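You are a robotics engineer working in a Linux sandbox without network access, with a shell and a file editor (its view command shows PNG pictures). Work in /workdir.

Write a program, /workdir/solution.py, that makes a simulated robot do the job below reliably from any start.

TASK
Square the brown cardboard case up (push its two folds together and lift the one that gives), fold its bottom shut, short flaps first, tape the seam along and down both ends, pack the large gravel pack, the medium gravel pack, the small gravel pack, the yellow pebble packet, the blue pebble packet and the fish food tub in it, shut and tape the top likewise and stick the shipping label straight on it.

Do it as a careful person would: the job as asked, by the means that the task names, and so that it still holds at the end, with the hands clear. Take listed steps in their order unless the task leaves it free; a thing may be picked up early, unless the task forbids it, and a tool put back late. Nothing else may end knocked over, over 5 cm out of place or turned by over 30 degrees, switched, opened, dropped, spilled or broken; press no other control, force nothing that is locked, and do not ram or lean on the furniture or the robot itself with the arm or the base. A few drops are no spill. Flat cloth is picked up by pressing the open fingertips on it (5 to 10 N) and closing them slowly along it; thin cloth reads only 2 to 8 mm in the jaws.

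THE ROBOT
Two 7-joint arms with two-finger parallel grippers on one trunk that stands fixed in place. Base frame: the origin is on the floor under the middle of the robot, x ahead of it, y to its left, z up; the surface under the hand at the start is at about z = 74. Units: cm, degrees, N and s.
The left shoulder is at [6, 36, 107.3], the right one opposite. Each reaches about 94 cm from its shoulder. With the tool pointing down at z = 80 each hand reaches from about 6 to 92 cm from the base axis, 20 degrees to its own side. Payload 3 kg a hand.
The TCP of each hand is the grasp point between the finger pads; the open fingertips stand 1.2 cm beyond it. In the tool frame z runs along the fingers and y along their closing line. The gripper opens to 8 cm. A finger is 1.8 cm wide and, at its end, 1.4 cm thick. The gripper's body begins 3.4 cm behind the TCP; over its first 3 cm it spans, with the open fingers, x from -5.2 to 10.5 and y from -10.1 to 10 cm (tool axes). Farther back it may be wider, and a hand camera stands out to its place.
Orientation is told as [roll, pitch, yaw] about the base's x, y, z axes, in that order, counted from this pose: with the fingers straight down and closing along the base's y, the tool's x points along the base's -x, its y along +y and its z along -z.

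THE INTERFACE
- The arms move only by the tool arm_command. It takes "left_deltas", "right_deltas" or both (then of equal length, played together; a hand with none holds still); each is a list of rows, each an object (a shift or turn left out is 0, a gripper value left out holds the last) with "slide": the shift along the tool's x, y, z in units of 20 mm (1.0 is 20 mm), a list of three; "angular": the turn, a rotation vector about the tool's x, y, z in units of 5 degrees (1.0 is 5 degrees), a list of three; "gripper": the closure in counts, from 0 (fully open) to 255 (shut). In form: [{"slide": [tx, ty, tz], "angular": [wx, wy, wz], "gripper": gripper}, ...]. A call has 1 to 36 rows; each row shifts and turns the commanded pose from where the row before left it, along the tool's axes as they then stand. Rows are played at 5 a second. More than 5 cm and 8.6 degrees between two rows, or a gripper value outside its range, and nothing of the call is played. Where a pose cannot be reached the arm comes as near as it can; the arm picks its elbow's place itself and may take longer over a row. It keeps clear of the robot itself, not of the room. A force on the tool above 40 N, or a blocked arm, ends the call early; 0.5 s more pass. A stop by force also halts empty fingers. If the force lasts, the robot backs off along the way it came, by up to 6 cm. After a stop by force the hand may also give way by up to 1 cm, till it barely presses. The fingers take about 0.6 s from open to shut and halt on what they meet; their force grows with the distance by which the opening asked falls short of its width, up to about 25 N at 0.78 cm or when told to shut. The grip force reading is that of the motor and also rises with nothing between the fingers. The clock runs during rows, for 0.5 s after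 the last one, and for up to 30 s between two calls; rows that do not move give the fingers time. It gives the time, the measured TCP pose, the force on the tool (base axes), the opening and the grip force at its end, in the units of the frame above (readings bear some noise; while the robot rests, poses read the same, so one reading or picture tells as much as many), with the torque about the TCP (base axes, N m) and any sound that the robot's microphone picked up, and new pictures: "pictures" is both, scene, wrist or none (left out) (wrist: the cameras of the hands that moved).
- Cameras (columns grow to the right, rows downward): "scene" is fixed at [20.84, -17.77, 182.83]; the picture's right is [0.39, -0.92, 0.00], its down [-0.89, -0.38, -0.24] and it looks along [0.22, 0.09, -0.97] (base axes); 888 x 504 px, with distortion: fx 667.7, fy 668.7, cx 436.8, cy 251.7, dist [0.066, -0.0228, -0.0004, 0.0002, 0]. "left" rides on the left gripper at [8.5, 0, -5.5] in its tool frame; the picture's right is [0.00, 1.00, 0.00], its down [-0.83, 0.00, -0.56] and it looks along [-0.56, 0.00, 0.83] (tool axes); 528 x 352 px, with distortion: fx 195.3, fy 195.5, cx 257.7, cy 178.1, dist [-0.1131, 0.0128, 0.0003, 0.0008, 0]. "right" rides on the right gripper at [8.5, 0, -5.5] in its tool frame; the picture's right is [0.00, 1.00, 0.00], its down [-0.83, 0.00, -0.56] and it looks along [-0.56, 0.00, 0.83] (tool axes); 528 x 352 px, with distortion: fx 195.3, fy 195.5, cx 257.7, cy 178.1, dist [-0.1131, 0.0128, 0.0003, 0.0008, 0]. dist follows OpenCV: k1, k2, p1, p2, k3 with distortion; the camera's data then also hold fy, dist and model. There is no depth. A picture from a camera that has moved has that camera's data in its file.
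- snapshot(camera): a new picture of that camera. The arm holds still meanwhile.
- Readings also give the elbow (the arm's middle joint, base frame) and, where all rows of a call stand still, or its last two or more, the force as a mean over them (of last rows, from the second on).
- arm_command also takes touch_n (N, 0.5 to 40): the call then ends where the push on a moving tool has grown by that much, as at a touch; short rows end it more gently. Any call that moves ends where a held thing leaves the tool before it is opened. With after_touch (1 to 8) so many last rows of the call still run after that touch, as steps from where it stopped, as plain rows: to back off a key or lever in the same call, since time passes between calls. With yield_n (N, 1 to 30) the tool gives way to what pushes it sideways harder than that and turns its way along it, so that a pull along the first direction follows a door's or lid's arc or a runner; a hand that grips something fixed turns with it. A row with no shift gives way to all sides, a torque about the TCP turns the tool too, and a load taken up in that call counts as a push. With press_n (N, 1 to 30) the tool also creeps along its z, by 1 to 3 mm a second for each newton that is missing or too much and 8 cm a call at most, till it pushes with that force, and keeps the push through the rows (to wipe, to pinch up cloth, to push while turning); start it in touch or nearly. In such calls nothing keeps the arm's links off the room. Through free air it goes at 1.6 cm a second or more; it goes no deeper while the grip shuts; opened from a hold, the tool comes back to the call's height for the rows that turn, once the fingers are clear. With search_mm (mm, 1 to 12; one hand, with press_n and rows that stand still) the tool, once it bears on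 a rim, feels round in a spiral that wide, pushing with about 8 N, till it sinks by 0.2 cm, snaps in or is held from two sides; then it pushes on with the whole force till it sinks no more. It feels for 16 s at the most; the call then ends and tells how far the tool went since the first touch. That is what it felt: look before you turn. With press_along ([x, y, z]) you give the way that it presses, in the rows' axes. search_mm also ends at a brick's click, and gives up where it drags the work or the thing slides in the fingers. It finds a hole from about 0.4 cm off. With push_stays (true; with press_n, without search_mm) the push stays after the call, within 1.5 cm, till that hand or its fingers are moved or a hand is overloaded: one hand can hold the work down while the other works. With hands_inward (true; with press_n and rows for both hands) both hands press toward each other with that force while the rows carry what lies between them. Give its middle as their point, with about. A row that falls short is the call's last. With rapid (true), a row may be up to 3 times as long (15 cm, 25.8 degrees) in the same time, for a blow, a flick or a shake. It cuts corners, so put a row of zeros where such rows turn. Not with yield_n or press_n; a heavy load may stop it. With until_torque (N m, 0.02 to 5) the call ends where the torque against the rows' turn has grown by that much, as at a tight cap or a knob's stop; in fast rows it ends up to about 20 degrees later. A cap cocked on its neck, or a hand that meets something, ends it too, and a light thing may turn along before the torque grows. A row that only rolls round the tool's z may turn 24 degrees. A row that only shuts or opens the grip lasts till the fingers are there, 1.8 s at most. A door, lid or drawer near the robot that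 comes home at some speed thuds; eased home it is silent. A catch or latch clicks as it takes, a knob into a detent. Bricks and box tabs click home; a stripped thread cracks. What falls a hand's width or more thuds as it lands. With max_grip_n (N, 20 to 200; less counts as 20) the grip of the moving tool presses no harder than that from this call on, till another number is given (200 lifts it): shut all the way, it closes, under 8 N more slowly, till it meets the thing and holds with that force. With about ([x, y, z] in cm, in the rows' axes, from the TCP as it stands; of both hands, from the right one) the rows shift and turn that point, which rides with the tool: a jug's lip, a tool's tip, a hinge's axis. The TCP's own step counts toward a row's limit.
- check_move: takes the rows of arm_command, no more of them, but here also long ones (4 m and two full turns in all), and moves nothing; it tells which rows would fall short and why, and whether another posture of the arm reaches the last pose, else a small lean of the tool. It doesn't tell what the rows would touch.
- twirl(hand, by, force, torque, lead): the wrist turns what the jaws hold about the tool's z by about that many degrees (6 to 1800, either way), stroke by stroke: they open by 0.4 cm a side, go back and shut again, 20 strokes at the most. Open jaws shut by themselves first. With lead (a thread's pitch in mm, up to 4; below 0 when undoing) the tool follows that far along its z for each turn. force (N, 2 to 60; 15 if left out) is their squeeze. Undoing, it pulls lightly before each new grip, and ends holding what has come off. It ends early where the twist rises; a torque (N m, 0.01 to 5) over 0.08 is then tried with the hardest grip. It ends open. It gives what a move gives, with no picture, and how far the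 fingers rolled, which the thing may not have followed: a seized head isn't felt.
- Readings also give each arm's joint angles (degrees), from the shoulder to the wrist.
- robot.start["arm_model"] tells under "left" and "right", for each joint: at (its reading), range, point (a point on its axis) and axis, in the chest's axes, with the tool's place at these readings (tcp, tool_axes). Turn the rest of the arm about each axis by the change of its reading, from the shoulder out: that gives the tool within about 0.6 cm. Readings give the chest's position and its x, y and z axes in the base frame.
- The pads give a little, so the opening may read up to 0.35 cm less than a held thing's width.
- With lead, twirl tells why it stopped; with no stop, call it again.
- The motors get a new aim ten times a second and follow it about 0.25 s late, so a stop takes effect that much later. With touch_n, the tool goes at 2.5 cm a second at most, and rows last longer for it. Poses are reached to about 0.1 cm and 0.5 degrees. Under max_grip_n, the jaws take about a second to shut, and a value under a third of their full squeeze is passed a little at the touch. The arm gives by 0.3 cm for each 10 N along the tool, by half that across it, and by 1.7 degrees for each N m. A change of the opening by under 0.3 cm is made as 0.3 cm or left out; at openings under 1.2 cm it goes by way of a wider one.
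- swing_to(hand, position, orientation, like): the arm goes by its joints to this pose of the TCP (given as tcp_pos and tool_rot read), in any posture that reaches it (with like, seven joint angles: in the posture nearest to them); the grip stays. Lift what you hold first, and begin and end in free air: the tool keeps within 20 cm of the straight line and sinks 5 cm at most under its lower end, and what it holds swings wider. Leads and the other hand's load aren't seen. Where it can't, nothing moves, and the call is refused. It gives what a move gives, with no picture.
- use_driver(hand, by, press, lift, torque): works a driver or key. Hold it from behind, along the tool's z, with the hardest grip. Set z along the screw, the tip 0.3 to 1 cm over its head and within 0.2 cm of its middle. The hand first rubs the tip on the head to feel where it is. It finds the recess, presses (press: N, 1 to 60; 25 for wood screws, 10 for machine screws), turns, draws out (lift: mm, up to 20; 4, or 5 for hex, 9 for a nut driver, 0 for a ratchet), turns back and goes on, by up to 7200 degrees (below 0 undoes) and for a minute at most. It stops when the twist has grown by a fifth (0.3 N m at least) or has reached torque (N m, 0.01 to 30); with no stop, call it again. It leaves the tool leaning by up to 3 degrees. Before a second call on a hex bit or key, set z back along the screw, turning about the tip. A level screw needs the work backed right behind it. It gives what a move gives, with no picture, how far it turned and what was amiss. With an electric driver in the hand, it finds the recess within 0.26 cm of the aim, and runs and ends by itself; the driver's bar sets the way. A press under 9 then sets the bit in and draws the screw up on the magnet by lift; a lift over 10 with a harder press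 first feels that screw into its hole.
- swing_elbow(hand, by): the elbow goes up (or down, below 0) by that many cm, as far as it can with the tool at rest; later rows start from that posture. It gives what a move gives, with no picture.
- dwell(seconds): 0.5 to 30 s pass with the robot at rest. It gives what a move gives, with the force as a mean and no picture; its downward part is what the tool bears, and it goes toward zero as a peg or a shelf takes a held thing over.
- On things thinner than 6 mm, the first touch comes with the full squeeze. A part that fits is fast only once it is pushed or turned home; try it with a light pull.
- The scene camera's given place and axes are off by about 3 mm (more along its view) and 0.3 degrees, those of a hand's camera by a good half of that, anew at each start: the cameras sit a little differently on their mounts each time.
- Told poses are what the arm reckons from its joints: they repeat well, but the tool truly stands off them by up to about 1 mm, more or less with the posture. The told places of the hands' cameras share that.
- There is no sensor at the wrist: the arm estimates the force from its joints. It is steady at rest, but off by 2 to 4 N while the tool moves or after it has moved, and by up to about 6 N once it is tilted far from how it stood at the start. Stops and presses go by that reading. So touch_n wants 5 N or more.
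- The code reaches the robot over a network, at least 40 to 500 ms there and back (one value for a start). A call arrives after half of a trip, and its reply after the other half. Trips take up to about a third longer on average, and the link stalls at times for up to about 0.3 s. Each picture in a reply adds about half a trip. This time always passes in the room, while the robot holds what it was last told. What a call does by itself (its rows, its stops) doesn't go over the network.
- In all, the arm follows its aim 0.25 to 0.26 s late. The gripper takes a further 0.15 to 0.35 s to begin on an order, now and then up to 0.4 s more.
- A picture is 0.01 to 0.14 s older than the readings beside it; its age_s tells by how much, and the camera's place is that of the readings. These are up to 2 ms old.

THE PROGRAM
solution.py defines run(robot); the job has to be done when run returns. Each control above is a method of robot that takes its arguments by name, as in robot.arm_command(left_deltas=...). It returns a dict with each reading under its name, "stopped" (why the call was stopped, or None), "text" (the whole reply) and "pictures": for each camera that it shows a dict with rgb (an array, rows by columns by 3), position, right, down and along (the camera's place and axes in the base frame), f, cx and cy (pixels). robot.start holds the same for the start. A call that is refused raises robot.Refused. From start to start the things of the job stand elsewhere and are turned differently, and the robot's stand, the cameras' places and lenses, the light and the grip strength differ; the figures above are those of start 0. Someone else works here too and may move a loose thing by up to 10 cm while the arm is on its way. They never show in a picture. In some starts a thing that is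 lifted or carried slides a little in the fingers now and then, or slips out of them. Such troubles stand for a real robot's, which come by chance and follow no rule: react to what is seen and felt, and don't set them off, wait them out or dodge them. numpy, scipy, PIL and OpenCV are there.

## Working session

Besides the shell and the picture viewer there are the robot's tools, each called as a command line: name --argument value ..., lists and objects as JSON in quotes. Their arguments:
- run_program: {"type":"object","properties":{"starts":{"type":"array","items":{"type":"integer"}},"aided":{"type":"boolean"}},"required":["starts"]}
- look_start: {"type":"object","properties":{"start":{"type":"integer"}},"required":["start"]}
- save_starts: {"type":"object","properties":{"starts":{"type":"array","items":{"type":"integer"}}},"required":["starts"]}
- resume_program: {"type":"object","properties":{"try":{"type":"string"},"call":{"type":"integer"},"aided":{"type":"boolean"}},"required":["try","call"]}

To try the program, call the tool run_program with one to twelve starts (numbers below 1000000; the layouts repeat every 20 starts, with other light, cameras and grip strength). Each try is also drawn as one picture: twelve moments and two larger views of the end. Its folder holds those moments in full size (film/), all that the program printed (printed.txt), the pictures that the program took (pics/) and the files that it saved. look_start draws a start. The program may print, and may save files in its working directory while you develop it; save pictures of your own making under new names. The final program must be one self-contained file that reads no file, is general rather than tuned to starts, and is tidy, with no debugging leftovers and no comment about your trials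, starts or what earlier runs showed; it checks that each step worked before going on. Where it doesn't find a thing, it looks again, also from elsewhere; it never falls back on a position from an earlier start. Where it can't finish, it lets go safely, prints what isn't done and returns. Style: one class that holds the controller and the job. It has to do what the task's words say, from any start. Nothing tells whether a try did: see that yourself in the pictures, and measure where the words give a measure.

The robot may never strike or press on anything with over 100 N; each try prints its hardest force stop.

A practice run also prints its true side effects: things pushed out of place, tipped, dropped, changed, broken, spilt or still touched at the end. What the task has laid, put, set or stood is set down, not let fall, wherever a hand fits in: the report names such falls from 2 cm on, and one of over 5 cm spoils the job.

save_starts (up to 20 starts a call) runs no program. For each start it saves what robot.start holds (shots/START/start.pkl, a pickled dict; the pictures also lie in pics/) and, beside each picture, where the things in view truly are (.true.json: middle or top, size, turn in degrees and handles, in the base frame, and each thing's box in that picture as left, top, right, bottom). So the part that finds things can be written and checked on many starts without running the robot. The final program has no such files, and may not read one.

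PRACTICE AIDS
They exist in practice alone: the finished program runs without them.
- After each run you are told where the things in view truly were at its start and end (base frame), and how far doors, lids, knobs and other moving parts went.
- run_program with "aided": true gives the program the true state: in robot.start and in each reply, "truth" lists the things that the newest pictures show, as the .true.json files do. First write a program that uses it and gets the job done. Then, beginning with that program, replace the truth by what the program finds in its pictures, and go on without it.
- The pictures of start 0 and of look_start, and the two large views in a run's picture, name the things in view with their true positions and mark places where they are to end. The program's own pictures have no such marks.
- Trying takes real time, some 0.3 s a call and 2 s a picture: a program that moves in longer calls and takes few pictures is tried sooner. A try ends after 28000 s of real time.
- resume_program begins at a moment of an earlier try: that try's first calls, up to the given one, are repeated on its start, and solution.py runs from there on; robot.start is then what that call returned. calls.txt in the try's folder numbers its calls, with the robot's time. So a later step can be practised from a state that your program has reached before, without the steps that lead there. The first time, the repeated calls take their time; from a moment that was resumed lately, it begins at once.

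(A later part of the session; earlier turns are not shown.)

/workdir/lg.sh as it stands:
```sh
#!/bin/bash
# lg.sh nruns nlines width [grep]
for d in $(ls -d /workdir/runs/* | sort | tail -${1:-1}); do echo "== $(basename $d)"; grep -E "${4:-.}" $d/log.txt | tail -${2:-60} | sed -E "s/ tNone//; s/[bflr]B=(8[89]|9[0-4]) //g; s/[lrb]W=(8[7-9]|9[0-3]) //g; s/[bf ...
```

```bash
cd /workdir; ./lg.sh 2 100 260
```

```text
== 070_start15
.seenT.get('label'))
    ~~~~~~~~~~~^^
  File "solution.py", line 948, in do_square
    self.survey()
    ~~~~~~~~~~~^^
  File "solution.py", line 1076, in survey
    super().survey(); l = self.true_site('label')
    ~~~~~~~~~~~~~~^^
  File "solution.py", line 470, in survey
    views = self.look('left', 'right')
  File "solution.py", line 1054, in look
    v = super().look(hand)[0]; views.append(v); self.seenT.update(self.T()); self.nlook += 1
        ~~~~~~~~~~~~^^^^^^
  File "solution.py", line 452, in look
    view = make_view(self.reply['pictures'][hand], self.pose(hand), self.width(hand))
                                                   ~~~~~~~~~^^^^^^
  File "solution.py", line 349, in pose
    turn = Rotation.from_euler('xyz', self.reply[hand + '_tool_rot'], degrees=True).as_matrix()
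                                      ~~~~~~~~~~^^^^^^^^^^^^^^^^^^^^
KeyError: 'left_tool_rot'
== 070_start5
.seenT.get('label'))
    ~~~~~~~~~~~^^
  File "solution.py", line 948, in do_square
    self.survey()
    ~~~~~~~~~~~^^
  File "solution.py", line 1076, in survey
    super().survey(); l = self.true_site('label')
    ~~~~~~~~~~~~~~^^
  File "solution.py", line 470, in survey
    views = self.look('left', 'right')
  File "solution.py", line 1054, in look
    v = super().look(hand)[0]; views.append(v); self.seenT.update(self.T()); self.nlook += 1
        ~~~~~~~~~~~~^^^^^^
  File "solution.py", line 452, in look
    view = make_view(self.reply['pictures'][hand], self.pose(hand), self.width(hand))
                                                   ~~~~~~~~~^^^^^^
  File "solution.py", line 349, in pose
    turn = Rotation.from_euler('xyz', self.reply[hand + '_tool_rot'], degrees=True).as_matrix()
                                      ~~~~~~~~~~^^^^^^^^^^^^^^^^^^^^
KeyError: 'left_tool_rot'
```

```bash
cd /workdir && wc -l src/* && cat src/a_head.py src/ab_see.py
```

```text
   93 src/a_head.py
  235 src/ab_see.py
  116 src/b_ctrl.py
  110 src/c_look.py
  106 src/d_square.py
  120 src/dev.py
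  112 src/f_flaps.py
   70 src/g_tape.py
   52 src/h_pack.py
   40 src/i_label.py
   76 src/j_job.py
   32 src/x1.py
   20 src/x10.py
   16 src/x2.py
   14 src/x3.py
    3 src/x4.py
   27 src/x5.py
   10 src/x6.py
   12 src/x7.py
    4 src/x8.py
   11 src/x9.py
    2 src/xall.py
 1281 total
"""Make up a cardboard case, pack it, tape it and label it with a two-armed robot.

Units are cm, degrees, N and s. A pose is a pair (position, rotation matrix of the tool).
A site is (x, y, yaw): a frame that lies on the table top.
"""
import itertools
import math

import cv2
import numpy as np
from scipy.optimize import minimize
from scipy.spatial.transform import Rotation

TABLE = 74.0
DOWN = np.diag([-1.0, 1.0, -1.0])   # the tool with its fingers straight down
SIDES = (('left', 1), ('right', -1))
OPEN, SHUT = 0, 255
TIP = 1.2                           # the fingertips' distance beyond the TCP
HALF_LENGTH, HALF_WIDTH = 12.3, 8.3  # the made-up case, outside
TRAY_FLOOR = 0.4
LABEL = (9.6, 6.4)
FEEDER_TOP = 7.5


class Trouble(Exception):
    """A step of the job did not work."""


def vec(*a):
    return np.array(a, float)


def unit(v):
    return np.asarray(v, float) / np.linalg.norm(v)


def sin(a):
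    return math.sin(math.radians(a))


def cos(a):
    return math.cos(math.radians(a))


def tan(a):
    return math.tan(math.radians(a))


def rx(a):
    return np.array([[1, 0, 0], [0, cos(a), -sin(a)], [0, sin(a), cos(a)]])


def ry(a):
    return np.array([[cos(a), 0, sin(a)], [0, 1, 0], [-sin(a), 0, cos(a)]])


def rz(a):
    return np.array([[cos(a), -sin(a), 0], [sin(a), cos(a), 0], [0, 0, 1]])


def ramp(t, a, b):
    return min(1.0, max(0.0, (t - a) / (b - a)))


def wrap(a, period=360):
    return (a + period / 2) % period - period / 2


def angle_between(a, b):
    return math.degrees(Rotation.from_matrix(a.T @ b).magnitude())


def world(site, p):
    """A point given in a site's frame, in the base frame."""
    return vec(site[0], site[1], TABLE) + rz(site[2]) @ np.asarray(p, float)


def local(site, p):
    return rz(-site[2]) @ (np.asarray(p, float) - vec(site[0], site[1], TABLE))


def tool_at(site, p, rot, point=(0, 0, 0)):
    """The pose that puts a point of the tool at p, with p and rot given in a site's frame."""
    return world(site, np.asarray(p, float) - rot @ np.asarray(point, float)), rz(site[2]) @ rot


def closure(opening):
    return round(255 * (1 - min(opening, 8.0) / 8))


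def moved(pose, *shift):
    return pose[0] + vec(*shift), pose[1]

# ---- shapes: lists of convex parts, each given by its corners ----

def block(xs, ys, zs):
    return np.array(list(itertools.product(xs, ys, zs)), float)


def drum(x, y, radius, zs):
    return np.array([(x + radius * cos(a), y + radius * sin(a), z) for a in range(0, 360, 20) for z in zs])


def placed(site, parts):
    turn, origin = rz(site[2]).T, vec(site[0], site[1], TABLE)
    return [part @ turn + origin for part in parts]


def case_shape(turns, bottom=(0, 0), top=(0, 0), shear=0.0):
    """The case after so many quarter turns about its length (0: upright, 2: bottom up).
    bottom and top are the angles of the short and the long flaps, 90 when shut."""
    x, y, z = HALF_WIDTH - 0.1, HALF_LENGTH - 0.1, 5.0
    parts = [block((-x, x), (-y, y), (-z,))] if bottom[1] > 80 else []
    for s in (1, -1):
        parts += [block((s * x,), (-y, y), (-z, z)), block((-x, x), (s * y,), (-z, z))]
        for end, (short, long) in ((1, top), (-1, bottom)):
            parts.append(np.array([(u, s * (y - r * sin(short)), end * (z - 0.3 + r * cos(short)))
                                   for u in (0.2 - x, x - 0.2) for r in (0, 8)]))
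            parts.append(np.array([(s * (x - r * sin(long)), v, end * (z + r * cos(long)))
                                   for v in (0.2 - y, y - 0.2) for r in (0, 8)]))
    lean = np.array([[1, 0, 0], [0, 1, sin(shear)], [0, 0, cos(shear)]])
    return [(part @ ry(90 * turns).T + vec(0, 0, MIDDLE[turns])) @ lean.T for part in parts]


def pillow(size):
    """A pack with rounded edges that lies on the tray."""
    ball = np.array([p / np.linalg.norm(p) for p in block(*[(-1, 0, 1)] * 3) if p.any()])
    core = block(*[(1 - side / 2, side / 2 - 1) for side in size]) + vec(0, 0, TRAY_FLOOR + size[2] / 2)
    return [(core[:, None] + ball).reshape(-1, 3)]


MIDDLE = (5.15, 8.3, 13.0, 8.3)     # the height of the case's middle after 0 to 3 quarter turns
FLAT = [block((-13, 13), (-40.35, -0.15), (0.1, 0.6))]     # from the middle of its left fold
GUN = [block((-15.3, -1), (-2.85, -0.55), (1.5, 4.3)), drum(3.8, 0.85, 5.35, (0.5, 5.3))]
FEEDER = [block((-2.4, 9.4), (-6, 6), (0, FEEDER_TOP - 0.1))]   # from the middle of the label on it


def label_shape(z):
    return [block((-LABEL[0] / 2, LABEL[0] / 2), (-LABEL[1] / 2, LABEL[1] / 2), (z,))]


def feeder_at(site):
    return placed(site, FEEDER), placed(site, label_shape(FEEDER_TOP))


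# ---- vision ----
# A view is a picture without its distortion. Its tone holds, per pixel, how much redder, bluer and
# brighter than the table it is (as logarithms). Evidence is a map from -1 (not the thing) to 1 (the thing).

def make_view(picture, pose, opening):
    lens = np.array([[picture['f'], 0, picture['cx']], [0, picture['fy'], picture['cy']], [0, 0, 1]])
    plain, size = np.array([[200, 0, 360], [0, 200, 225], [0, 0, 1.0]]), (720, 450)
    maps = cv2.initUndistortRectifyMap(lens, np.array(picture['dist']), None, plain, size, cv2.CV_32FC1)
    rgb = np.log(cv2.remap(cv2.GaussianBlur(picture['rgb'].astype(np.float32), (0, 0), 0.6), *maps, cv2.INTER_LINEAR) + 3)
    view = {'eye': vec(*picture['position']), 'lens': plain @ np.array([picture[k] for k in ('right', 'down', 'along')]),
            'tone': np.dstack([rgb[..., 0] - rgb[..., 1], rgb[..., 2] - rgb[..., 1], rgb[..., 1]]),
            'seen': cv2.remap(np.ones(picture['rgb'].shape[:2], np.float32), *maps, cv2.INTER_LINEAR) > 0.99}
    hand = [block((-2.2, 2.2), (-11, 11), (-3.5, -5))]
    for s in (1, -1):
        inner = s * (opening / 2 - 0.2)
        hand.append(np.vstack([block((-1.0, 1.1), (inner, inner + s * 1.8), (-1.2, 1.3)),
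                               block((-1.0, 1.1), (inner + s * 0.6, inner + s * 3.2), (-3.4,))]))
    view['seen'] &= outline(view, [part @ pose[1].T + pose[0] for part in hand]) == 0
    return view


def pixels(view, points):
    p = (np.asarray(points, float) - view['eye']) @ view['lens'].T
    return p[..., :2] / np.maximum(p[..., 2:], 0.5)


def at_height(view, pixel, z):
    ray = np.linalg.solve(view['lens'], vec(*pixel, 1))
    return view['eye'] + ray * (TABLE + z - view['eye'][2]) / min(ray[2], -1e-3)


def outline(view, parts, holes=()):
    """The mask of the pixels that the parts cover."""
    mask = np.zeros(view['seen'].shape, np.uint8)
    for value, group in ((1, parts), (0, holes)):
        for points in group:
            cv2.fillConvexPoly(mask, cv2.convexHull(np.int32(np.round(16 * pixels(view, points)))), value, shift=4)
    return mask


def sample(view, image, points):
    """The image's values at points in the room; nan where they are not seen."""
    uv = np.float32(pixels(view, points))
    values = cv2.remap(image, uv[..., 0], uv[..., 1], cv2.INTER_LINEAR)
    values[cv2.remap(np.uint8(view['seen']), uv[..., 0], uv[..., 1], cv2.INTER_NEAREST) == 0] = np.nan
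    return values


def table_tone(view):
    """The table is the least warm of the large bright areas on the bench."""
    tones = view['tone'][view['seen'] & (outline(view, placed((0, 0, 0), [block((42, 68), (-66, 36), (0,))])) > 0)]
    tones = tones[tones[:, 2] > np.percentile(tones[:, 2], 30)]
    warmth = tones[:, 0] - tones[:, 1]
    return np.median(tones[abs(warmth - np.percentile(warmth, 25)) < 0.1], axis=0)


def table_edge(views):
    """The x at which the tone changes most, all along the bench."""
    xs = np.arange(18, 55, 0.25)
    points = np.array([[(x, y, TABLE) for x in xs] for y in range(-70, 36)])
    tone = np.vstack([sample(view, view['tone'], points) for view in views])
    step = sum(tone[:, 8 - k:len(xs) - k] - tone[:, k:len(xs) - 8 + k] for k in range(4)) * (4, 4, 1)
    strength = [np.linalg.norm(np.median(s[np.isfinite(s[:, 0])], axis=0)) if np.isfinite(s[:, 0]).sum() > 60 else 0
                for s in step.transpose(1, 0, 2)]
    return xs[4 + int(np.argmax(strength))]


def tape_lengths(views, site, top):
    """How much of the seam is bare, and how far the tape runs down the left and the right end."""
    def taped(views, line):
        across = np.array([-5, -4, -1.4, -0.8, 0.8, 1.4, 4, 5])[:, None, None] * vec(1, 0, 0)
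        points = placed(site, [line + across])[0]
        warmth = np.array([sample(view, view['tone'][..., 0] - view['tone'][..., 1], points) for view in views])
        warmth = np.ma.masked_invalid(warmth)
        return (warmth[:, 2:6].mean(axis=1) - warmth[:, [0, 1, 6, 7]].mean(axis=1)).mean(axis=0).filled(1) > 0.1

    bare = 0.5 * np.sum(~taped(views, np.array([(0, y, top) for y in np.arange(-11.5, 11.6, 0.5)])))
    depths = np.arange(1, 7, 0.25)
    legs = [taped([view], np.array([(0, s * HALF_LENGTH, top - d) for d in depths])) for view, s in zip(views, (1, -1))]
    return bare, [1 + 0.25 * leg.sum() for leg in legs]


def above(values, level, softness):
    return np.clip((values - level) / softness, -1, 1)


def card(tone):
    return np.minimum(above(tone[..., 0] - tone[..., 1], 0.22, 0.15), above(-tone[..., 1], 0.05, 0.05))


def dark(tone):
    return above(-tone[..., 2], 0.7, 0.3)


def vivid(tone):
    return np.maximum(above(tone[..., 0] - tone[..., 1], 0.62, 0.15), above(tone[..., 1] - tone[..., 0], 0.45, 0.3))


def yellow(tone):
    return above(-cv2.GaussianBlur(tone[..., 1], (0, 0), 1.2), 0.06, 0.05)


def blue(tone):
    return above(cv2.GaussianBlur(tone[..., 1], (0, 0), 1.0), 0.17, 0.08)


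def red(tone):
    return np.minimum(above(tone[..., 0], 0.45, 0.2), above(-tone[..., 1], -0.08, 0.05))


def weigh(views, colour):
    return [(view, np.float32(colour(view['tone']) * view['seen'])) for view in views]


def support(evidence, shape):
    """How much evidence the shape covers. A shape is a list of parts, or parts and holes."""
    parts, holes = shape if isinstance(shape, tuple) else (shape, ())
    total = 0.0
    for view, weights in evidence:
        mask = outline(view, parts, holes)
        total += cv2.mean(weights, mask)[0] * cv2.countNonZero(mask)
    return total


def match(evidence, shape, band=4):
    """From 0 to 1: how well the shape's outline follows an edge of the evidence."""
    parts, holes = shape if isinstance(shape, tuple) else (shape, ())
    inner, outer, brush = [], [], np.ones((2 * band + 1,) * 2, np.uint8)
    for view, weights in evidence:
        mask = outline(view, parts, holes)
        inner.append(weights[(mask > cv2.erode(mask, brush)) & view['seen']])
        outer.append(weights[(mask < cv2.dilate(mask, brush)) & view['seen']])
    inner, outer = np.concatenate(inner), np.concatenate(outer)
    return (inner.mean() - outer.mean()) / 2 if min(len(inner), len(outer)) > 50 else 0.0


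def fit(evidence, shape, guess, steps, spans=()):
    """The parameters near the guess for which shape(parameters) covers the evidence best, and how
    well it then matches. With spans, a grid of so many steps to each side is searched first."""
    guess, steps = np.array(guess, float), np.array(steps, float)

    def cost(offset):
        return -support(evidence, shape(guess + steps * offset))

    spans = list(spans) + [0] * (len(steps) - len(spans))
    best = np.array(min(itertools.product(*[range(-n, n + 1) for n in spans]), key=cost), float)
    for size in (1.0, 0.2):
        simplex = np.vstack([best, best + size * np.eye(len(best))])
        best = minimize(cost, best, method='Nelder-Mead',
                        options={'initial_simplex': simplex, 'xatol': 0.02, 'fatol': 1e9, 'maxfev': 300}).x
    found = guess + steps * best
    return found, match(evidence, shape(found))


def blobs(view, weights, least):
    """The convex hulls of the evidence's patches of at least so many square cm: mask, site and size."""
    mask = cv2.morphologyEx(np.uint8(weights > 0), cv2.MORPH_CLOSE, np.ones((3, 3), np.uint8))
    for contour in cv2.findContours(mask, cv2.RETR_EXTERNAL, cv2.CHAIN_APPROX_SIMPLE)[0]:
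        hull = cv2.convexHull(contour)
        if len(hull) < 5:
            continue
        (x, y), sides, yaw = cv2.minAreaRect(np.float32([at_height(view, p, 2.5)[:2] for p in hull[:, 0]]))
        if sides[0] * sides[1] >= least:
            yield (cv2.fillConvexPoly(np.zeros_like(mask), hull, 1),
                   (x, y, yaw if sides[0] > sides[1] else yaw + 90), sorted(sides, reverse=True))


# name: size, colour, the hand's pitch and roll in the case, and the place of the TCP there
GOODS = {
    'large gravel pack': ((10.8, 5.4, 3.9), dark, 10, -28, (-0.9, -6.0, 4.9)),
    'medium gravel pack': ((9.2, 5.0, 3.3), dark, 24, 31, (0.5, 5.8, 4.8)),
    'small gravel pack': ((7.0, 4.4, 2.8), dark, 24, 0, (0.8, 0.0, 3.0)),
    'yellow pebble packet': ((7.6, 4.7, 2.6), yellow, 8, -20, (-0.8, -6.5, 7.6)),
    'blue pebble packet': ((7.6, 4.7, 2.6), blue, 10, 21, (-0.8, 6.2, 7.1)),
    'fish food tub': ((4.8, 4.8, 3.8), red, 15, 0, (0.5, 0.0, 6.3)),
}


def goods_shape(name):
    size = GOODS[name][0]
    return [drum(0, 0, size[0] / 2, (TRAY_FLOOR, TRAY_FLOOR + size[2]))] if size[0] == size[1] else pillow(size)
```

```bash
cd /workdir && cat src/b_ctrl.py src/c_look.py src/dev.py src/xall.py src/j_job.py
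```

```text
class Packer:
    HOME = {'left': (vec(34, 20, 116), DOWN), 'right': (vec(34, -48, 116), DOWN)}
    ALOFT = 116
    EASY = [0, -15, 0, 135, 0, 60, 0]   # a posture far from all joint limits

    def __init__(self, robot):
        self.robot = robot
        self.reply = robot.start
        self.aim = {}
        self.adopt('left', 'right')
        self.table = {}                     # the table's tone in each hand's camera
        self.edge = None                    # the x of the table's near edge
        self.site = self.gun = self.label = None
        self.case = {'turns': 1, 'bottom': (0, 0), 'top': (0, 0)}
        self.goods = {}                     # the sites of the goods that are still to be packed

    # ---- controller ----

    def pose(self, hand):
        turn = Rotation.from_euler('xyz', self.reply[hand + '_tool_rot'], degrees=True).as_matrix()
        return vec(*self.reply[hand + '_tcp_pos']), turn @ DOWN

    def force(self, hand):
        return vec(*self.reply[hand + '_contact_force'])

    def width(self, hand):
        return self.reply[hand + '_width']

    def squeeze(self):
        """How hard the hands push toward each other."""
        return np.linalg.norm(self.force('left')[:2] - self.force('right')[:2]) / 2

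    def adopt(self, *hands):
        """Take the measured pose as the commanded one, as the robot does after a stop."""
        for hand in hands:
            self.aim[hand] = self.pose(hand)

    def rows(self, ways, step, turn, grips):
        """Cut the hands' ways into equal numbers of rows."""
        rows = {hand: [] for hand in ways}
        for poses in zip(*ways.values()):
            legs = dict(zip(ways, poses))
            n = max(max(1, math.ceil(np.linalg.norm(p - self.aim[hand][0]) / step),
                        math.ceil(angle_between(self.aim[hand][1], rot) / turn))
                    for hand, (p, rot) in legs.items())
            for hand, (p, rot) in legs.items():
                p0, now = self.aim[hand]
                spin = Rotation.from_matrix(now.T @ rot).as_rotvec() / n
                for _ in range(n):
                    row = {'slide': (now.T @ (p - p0) / n / 2).tolist(),
                           'angular': (np.degrees(spin) / 5).tolist()}
                    if grips.get(hand) is not None:
                        row['gripper'] = int(grips[hand])
                    rows[hand].append(row)
                    now = now @ Rotation.from_rotvec(spin).as_matrix()
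                self.aim[hand] = (np.array(p, float), now)
        return rows

    def move(self, ways, step=4.0, turn=8.0, grips=None, **options):
        """Lead the hands through lists of poses. Tells whether a touch ended the move."""
        rows = self.rows(ways, step, turn, grips or {})
        count = len(next(iter(rows.values())))
        for i in range(0, count, 36):
            self.reply = self.robot.arm_command(
                **{hand + '_deltas': r[i:i + 36] for hand, r in rows.items()}, **options)
            why = self.reply['stopped']
            if why:
                if 'touch_n' in options and 'as was asked' in why:
                    self.adopt(*ways)
                    return True
                self.adopt(*(('left', 'right') if 'limit' in why else ways))
                raise Trouble(why.split(';')[0])
        for hand in ways:
            (p, rot), (p1, rot1) = self.pose(hand), self.aim[hand]
            if 'press_n' in options or 'yield_n' in options:
                self.adopt(hand)
            elif np.linalg.norm(p - p1) > 1 + 0.05 * np.linalg.norm(self.force(hand)) or angle_between(rot, rot1) > 6:
                self.adopt(hand)
                raise Trouble('the %s hand fell short of its aim' % hand)
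        return False

    def go(self, hand, *poses, grip=None, **options):
        return self.move({hand: list(poses)}, grips={hand: grip}, **options)

    def both(self, *pairs, grip=None, **options):
        """Lead both hands through pairs of poses (left, right)."""
        return self.move({'left': [p[0] for p in pairs], 'right': [p[1] for p in pairs]},
                         grips={'left': grip, 'right': grip}, **options)

    def shift(self, hand, *by, **options):
        return self.go(hand, moved(self.aim[hand], *by), **options)

    def grip(self, hand, closure, **options):
        self.reply = self.robot.arm_command(**{hand + '_deltas': [{'gripper': int(closure)}] * 3}, **options)
        return self.width(hand)

    def swing(self, hand, pose, like=None):
        """Take up a posture high above the work, then come straight down to the pose."""
        if self.aim[hand][0][2] < self.ALOFT - 1:
            self.shift(hand, 0, 0, self.ALOFT - self.aim[hand][0][2])
        angles = Rotation.from_matrix(pose[1] @ DOWN.T).as_euler('xyz', degrees=True)
        self.reply = self.robot.swing_to(hand=hand, position=[pose[0][0], pose[0][1], max(pose[0][2], self.ALOFT)],
                                         orientation=angles.tolist(), like=[float(q) for q in like or self.EASY])
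        self.adopt(hand)
        if self.reply['stopped']:
            raise Trouble(self.reply['stopped'].split(';')[0])
        self.go(hand, pose)

    def home(self, *hands):
        for hand in hands or self.HOME:
            self.swing(hand, self.HOME[hand])

    def wait(self, seconds):
        self.reply = self.robot.dwell(seconds=seconds)


    # ---- looking ----

    def look(self, *hands):
        views = []
        for hand in hands:
            self.reply = self.robot.snapshot(camera=hand)
            view = make_view(self.reply['pictures'][hand], self.pose(hand), self.width(hand))
            if hand not in self.table:
                self.table[hand] = table_tone(view)
            view['tone'] -= self.table[hand]
            views.append(view)
        return views

    def hover(self, hand, x, y, height):
        """Hold an open hand where its camera has the point (x, y) well in view."""
        self.swing(hand, (vec(x - 2, y, TABLE + height), DOWN))
        if self.width(hand) < 7.5:
            self.grip(hand, OPEN)

    def survey(self):
        """Find the table's edge and the rough places of all things, from high above."""
        for ahead in (0, 12):
            for hand, (p, _) in self.HOME.items():
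                self.hover(hand, p[0] + 2 + ahead, p[1], p[2] - TABLE + ahead / 2)
            views = self.look('left', 'right')
            self.edge = self.edge or table_edge(views)
            self.site, case = fit(weigh(views, card), lambda p: placed(p, FLAT), (52, 0, 0), (5, 5, 12), (4, 4, 2))
            self.gun, gun = fit(weigh(views[1:], vivid), lambda p: placed(p, GUN), (55, -60, 10), (3, 3, 15), (7, 6, 2))
            self.label, label = fit(weigh(views[1:], dark), feeder_at, (70, -50, 0), (3, 3, 10), (6, 5))
            self.goods = self.spot_goods(views[0], list(GOODS), placed(self.site, FLAT))
            if min(case, gun, label) > 0.3 and len(self.goods) == len(GOODS):
                return
        if min(case, gun, label) <= 0.3 or not self.goods:
            raise Trouble('not all things of the job were found')

    def spot_goods(self, view, names, case):
        """The sites of those of the named goods that lie free in the view."""
        free = outline(view, case + placed(self.gun, GUN) + placed(self.label, FEEDER))
        free = view['seen'] & (cv2.dilate(free, np.ones((7, 7), np.uint8)) == 0)
        best = {}
        for colour in {GOODS[name][1] for name in names}:
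            for mask, guess, sides in blobs(view, colour(view['tone']) * free, 10):
                if not (self.edge < guess[0] < self.edge + 42 and abs(guess[1] + 12) < 60 and sides[0] < 16):
                    continue
                evidence, fits = [(view, np.float32((2.0 * mask - 1) * view['seen']))], []
                for name in GOODS:
                    if GOODS[name][1] is colour:
                        shape = goods_shape(name)
                        site = fit(evidence, lambda p: placed(p, shape), guess, (1, 1, 12))[0]
                        model = outline(view, placed(site, shape)) * view['seen']
                        fits.append(((model & mask).sum() / (model | mask).sum(), name, site))
                share, name, site = max(fits, key=lambda f: f[0])
                if name in names and share > best.get(name, (0.62,))[0]:
                    best[name] = share, site
        return {name: site for name, (_, site) in best.items()}

    def find(self, what, hands, colour, shape, guess, stand, least=0.45):
        """Fit a shape in new pictures, from elsewhere if need be. stand(site, extra) brings the cameras
        over a site. Returns the site and the views, once the thing lies where the cameras expected it."""
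        extra = 0
        for _ in range(4):
            stand(guess, extra)
            views = self.look(*hands)
            evidence = weigh(views, colour)
            site, quality = fit(evidence, shape, guess, (1.5, 1.5, 4))
            if quality < least + 0.1:
                site, quality = max((site, quality), fit(evidence, shape, guess, (3, 3, 15), (4, 4, 2)),
                                    key=lambda f: f[1])
            if quality < least:
                extra += 5
            elif np.linalg.norm(site[:2] - guess[:2]) < 4:
                return site, views
            else:
                guess = site
        raise Trouble('the %s was not seen as it should be' % what)

    def beside(self, x, y, height, extra=0):
        """Hold both cameras above the ends of something that high."""
        for hand, s in SIDES:
            self.hover(hand, x - extra / 2, y + 25 * s, min(height + 22, 44) + extra)

    def find_flat(self):
        def stand(site, extra):
            self.beside(*world(site, (0, -20, 0))[:2], 8, extra)

        self.site, _ = self.find('flat case', ('left', 'right'), card, lambda p: placed(p, FLAT), self.site, stand)

    def find_case(self, **state):
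        """Find the case, which should now be in this state."""
        self.case.update(state)
        parts = case_shape(**self.case)

        def stand(site, extra):
            self.beside(site[0], site[1], max(part[:, 2].max() for part in parts), extra)

        self.site, views = self.find('case', ('left', 'right'), card, lambda p: placed(p, parts), vec(*self.site), stand)
        return views

    def find_gun(self):
        def stand(site, extra):
            self.hover('right', site[0] - 3 - extra / 2, site[1], 28 + extra)

        self.gun, _ = self.find('tape gun', ('right',), vivid, lambda p: placed(p, GUN), self.gun, stand)

    def find_label(self):
        def stand(site, extra):
            self.hover('right', site[0] - 3 - extra / 2, site[1], 26 + extra)

        self.label, _ = self.find('label', ('right',), dark, feeder_at, self.label, stand, 0.3)

import sys, pickle, os, builtins
_log = open('log.txt', 'w')
def print(*a): builtins.print(*a, file=_log, flush=True)
np.set_printoptions(precision=2, suppress=True, linewidth=200)
def short(n):
    for a, b in (('brown cardboard case ', ''), ('brown cardboard ', ''), (' flap', ''), ('bottom', 'B'), ('top', 'T'), (' wall', 'W'), ('front', 'f'), ('back', 'b'), ('left', 'l'), ('right', 'r'), (' gravel pack', ''), (' pebble packet', ''), ('fish food ', ''), ('blue tape ', ''), ('shipping ', ''), ('order ', ''), (' ', '')): n = n.replace(a, b)
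    return n
def f1(v): return '(' + ' '.join('%.1f' % x for x in v) + ')'
def f0(v): return '(' + ' '.join('%.0f' % (x + 0.0) for x in v).replace('-0', '0') + ')'
class Dev(Packer):
    verbose = False
    fmt = '%s=%.0f'
    show = ()
    def T(self, o=None): return {short(t['name']): t for t in (o or self.reply).get('truth') or []}
    def state(self, T):
        s = ' '.join(self.fmt % (k, t['now']) for k, t in sorted(T.items()) if 'now' in t and abs(t['now']) > 0.6 and not (k == 'bW' and ('lW' in T or 'rW' in T)) and not (k == 'rW' and 'lW' in T))
        for k in self.show:
            if k in T: s += ' %s%s y%.0f t%s' % (k, f1(T[k].get('centre') or T[k]['top']), T[k]['yaw'], T[k].get('tilt'))
        return s
    def where(self):
        f = sys._getframe(2)
        while f.f_code.co_name in ('go', 'both', 'shift', 'move', 'grip', 'swing', 'wait'): f = f.f_back
        return '%s:%d' % (f.f_code.co_name[:9], f.f_lineno)
    def note(self, hands, extra=''):
        if not self.verbose or self.where() == getattr(self, 'quiet', None): return
        o = self.reply
        heard = [l for l in o['text'].split('\n') if l.startswith('heard')]
        print(self.where(), *['%s%s F%s' % (h[0].upper(), f1(o[h + '_tcp_pos']), f0(o[h + '_contact_force'])) + (' w%.2f' % o[h + '_width'] if 0.05 < o[h + '_width'] < 7.9 else '') for h in hands], self.state(self.T()), extra, *heard)
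    def move(self, ways, *a, **k):
        try: r = super().move(ways, *a, **k)
        except Trouble as e:
            v, self.verbose = self.verbose, True
            self.note(('left', 'right'), 'TROUBLE ' + str(e)[:150]); self.verbose = v
            print('    q', f0(self.reply['left_joint angles']), f0(self.reply['right_joint angles']), [l[:200] for l in self.reply['text'].split('\n') if l.startswith(('note', 'short', 'the'))])
            raise
        self.note(ways, 'touch' if r else ''); return r
    def grip(self, hand, *a, **k):
        r = super().grip(hand, *a, **k); self.note((hand,)); return r
    nlook = 0
    def look(self, *hands):
        views = []; self.seenT = {}
        for hand in hands:
            v = super().look(hand)[0]; views.append(v); self.seenT.update(self.T()); self.nlook += 1
            f = sys._getframe(1); f = f.f_back if f.f_code.co_name == 'find' else f
            pickle.dump(dict(pic=self.reply['pictures'][hand], pose=self.pose(hand), width=self.width(hand), table=self.table[hand], truth=self.T(), hand=hand, site=self.site, case=dict(self.case), gun=self.gun, label=self.label, edge=self.edge), open('v%02d_%s_%s.pkl' % (self.nlook, f.f_code.co_name, hand), 'wb'))
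        return views
    def true_site(self, what):
        T = self.seenT
        try:
            if what == 'flat case': return self.true_flat(T)
            if what == 'tape gun': return (*T['gun']['centre'][:2], T['gun']['yaw'])
            if what == 'label': return (*T['label']['centre'][:2], T['label']['yaw'] + 90)
            if what == 'case':
                l, r = vec(*T['lW']['centre']), vec(*T['rW']['centre']); d = l - r
                return (*((l + r) / 2)[:2], math.degrees(math.atan2(-d[0], d[1])))
            t = T[short(what)]; return (*t['centre'][:2], t['yaw'])
        except KeyError: return (np.nan,) * 3
    def err(self, what, site):
        e = vec(*site) - self.true_site(what); e[2] = wrap(e[2], 180); return f1(e)
    def find(self, what, hands, colour, shape, *a):
        site, views = super().find(what, hands, colour, shape, *a)
        print('t%.0f %s%s err%s q%.2f' % (self.reply['clock'], what, f1(site), self.err(what, site), match(weigh(views, colour), shape(site))), self.state(self.seenT) if what == 'case' else '')
        return site, views
    def survey(self):
        super().survey(); l = self.true_site('label')
        print('survey edge %.1f (%.1f)' % (self.edge, l[0] - 37.7), 'flat', self.err('flat case', self.site), 'gun', self.err('tape gun', self.gun), 'label', self.err('label', self.label), *[self.err(n, s) for n, s in self.goods.items()], 'bench', f1(self.bench_place()))
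    def find_goods(self, name):
        super().find_goods(name); self.said = '%s err%s' % (short(name), self.err(name, self.goods[name]))
    def place(self, name):
        super().place(name); t = self.T().get(short(name))
        print(self.said, t and 'in%s t%s' % (f1(local(self.site, t['centre'])), t['tilt']))
    def truth(self, name=None, cams=('scene', 'left', 'right')):
        T = {}; ims = []
        for c in cams:
            o = self.robot.snapshot(camera=c); p = o['pictures'][c]; T.update(self.T(o))
            ims.append(cv2.resize(p['rgb'], (620, 352), interpolation=cv2.INTER_AREA) if c == 'scene' else p['rgb'])
            if name: pickle.dump((p, o.get('truth')), open(name + '_' + c + '.pkl', 'wb'))
        if name: cv2.imwrite(name + '.png', np.hstack(ims)[:, :, ::-1])
        print('  truth', name, 't=%.0f' % self.reply['clock'], self.state(T))
        return T
    def true_flat(self, T):
        t = T['inside']; yaw = wrap(t['yaw'] + 90); c = vec(*t['top'][:2], 0) + rz(yaw) @ vec(4.5, 12, 0)
        return c[0], c[1], yaw
def run(robot):
    b = Dev(robot)
    try: main(b)
    except Trouble as e:
        import traceback; print('ABORT', e, [f.name + ':%d' % f.lineno for f in traceback.extract_tb(e.__traceback__)[2:-2]]); b.truth('abort')
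    except Exception:
        import traceback; print(traceback.format_exc()[-900:])
def camframe(target, eye, up=(0, 0, 1)):
    al = unit(vec(*target) - vec(*eye)); right = unit(np.cross(al, up)); down = np.cross(al, right)
    Ct = np.column_stack([[0, 1, 0], [-0.83, 0, -0.56], [-0.56, 0, 0.83]]); u, _, vt = np.linalg.svd(Ct)
    R = np.column_stack([right, down, al]) @ (u @ vt).T
    return vec(*eye) - R @ vec(8.5, 0, -5.5), R
def mk(site, top):
    def roller(y, z, slope):
        gun = np.column_stack([(0, cos(slope), -sin(slope)), (0, sin(slope), cos(slope)), (1, 0, 0)])
        return tool_at(site, vec(0, y, top + z + 0.25) + gun @ vec(-18.9, 3.35, 0), gun @ ry(-21) @ DOWN)
    return roller
def wallpic(b, hand, site, top, name, side=1):
    p = b.robot.snapshot(camera=hand)['pictures'][hand]
    A, B = np.meshgrid(np.arange(-9, 9, .05), np.arange(2, -11, -.05))
    X = np.stack([A, np.full_like(A, side * 12.3), B + top], -1) @ rz(site[2]).T + vec(site[0], site[1], TABLE)
    C = np.column_stack([p['right'], p['down'], p['along']]); Y = (X.reshape(-1, 3) - p['position']) @ C
    uv = cv2.projectPoints(Y, np.zeros(3), np.zeros(3), np.array([[p['f'], 0, p['cx']], [0, p['fy'], p['cy']], [0, 0, 1.]]), np.array(p['dist']))[0].reshape(A.shape + (2,)).astype(np.float32)
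    im = cv2.remap(p['rgb'], uv[..., 0], uv[..., 1], cv2.INTER_CUBIC)[:, :, ::-1].copy()
    for k in range(0, 11): cv2.line(im, (0, 40 + 20 * k), (12, 40 + 20 * k), (0, 255, 0), 1)
    cv2.imwrite(name + '.png', im)
def walls(b, site, top, name):
    for hand, s in SIDES:
        b.swing(hand, tool_at(site, (0, s * 20, top + 5), rz(-90 * s) @ DOWN)); b.grip(hand, OPEN)
        wallpic(b, hand, site, top, name + hand, s)
def inside(b, *cams):
    T = b.truth(None, cams or ('scene', 'right', 'left'))
    if 'lW' in T and 'rW' in T:
        l, r = vec(*T['lW']['centre']), vec(*T['rW']['centre']); d = l - r
        return (*((l + r) / 2)[:2], math.degrees(math.atan2(-d[0], d[1])))
    t = T['inside']; return (*t['top'][:2], wrap(t['yaw'] + 90))
def main(b):
    b.do_square(); b.do_bottom(); b.do_pack(); b.do_top(); b.do_label(); print('label', b.seenT.get('label'))

    # ---- the job ----

    def tray_edge(self):
        """How far to the right the tray may reach."""
        return min(placed(site, goods_shape(name))[0][:, 1].min() for name, site in self.goods.items()) - 2.2

    def bench_place(self):
        """Where both hands reach all of the case, clear of the tray and the label feeder."""
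        x = np.clip(self.edge + 19, 46, 52.8)
        return x, min(-21, self.tray_edge() - 25, self.label[1] + 24 if self.label[0] < x + 22 else 0), 0

    def do_square(self):
        self.survey()
        self.bench = self.bench_place()
        self.find_flat()
        gap = self.tray_edge() - max(world(self.site, (x, 0, 0))[1] for x in (-6, 6))
        if gap < 2.5:
            self.drag_flat(self.site, 3.5 - gap)
            self.find_flat()
        goal = np.clip(self.edge + 19.5, 43, 55), min(self.site[1] - 10, -14), 0
        self.square_up(self.site, goal)
        self.site = goal[0], goal[1] - 12, 0
        self.find_case(turns=1)

    def turn_to(self, turns):
        while self.case['turns'] != turns:
            now = self.case['turns']
            spot, slant, tilt = {1: ((0, 4), 55, 30 + 15 * ramp(self.site[0], 43, 50)),
                                 2: ((-4, 1), 55, 45), 3: ((-3.5, 5.2), 48, 45)}[now]
            self.roll(self.site, MIDDLE[now], self.bench, MIDDLE[(now + 1) % 4], spot, slant, tilt)
            self.site = self.bench
            self.find_case(turns=(now + 1) % 4)

    def do_bottom(self):
        self.turn_to(2)
        self.fold_short_flaps(self.site, 18.15)
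        self.fold_long_flaps(self.site, 18.15)
        self.shift('left', -3, 25, 6)
        self.find_case(bottom=(90, 53))
        self.hold_seam(self.site, 18.15)
        self.do_tape(18.15, bottom=(90, 90))

    def do_tape(self, top, **state):
        self.find_gun()
        self.take_gun(self.gun)
        self.tape_seam(self.site, top)
        self.return_gun(self.gun)
        views = self.find_case(**state)
        print('tape', tape_lengths(views, self.site, top))

    def do_pack(self):
        self.turn_to(0)
        self.flare_flaps(self.site, 10.3)
        self.shift('left', -3, 25, 6)
        self.find_case(top=(-57, -57))
        self.home('right')
        self.swing('left', (vec(self.edge + 18, self.site[1] + 38, 105), rz(180) @ DOWN), [-10, 10, 0, 120, 0, 60, -150])
        for name in GOODS:
            self.find_goods(name)
            self.pick(name)
            self.place(name)
        self.find_case()

    def do_top(self):
        self.shut_top(self.site, 10.3)
        self.do_tape(10.3, top=(90, 90))

    def do_label(self):
        self.home('left')
        self.find_label()
        self.swing('right', self.at_label(self.label, -4, 15), [-34, 26, 35, 123, 40, -13, 38])
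        self.take_label(self.label)
        self.lay_label(self.site, 10.3)
        self.find_case()
        self.home()
```

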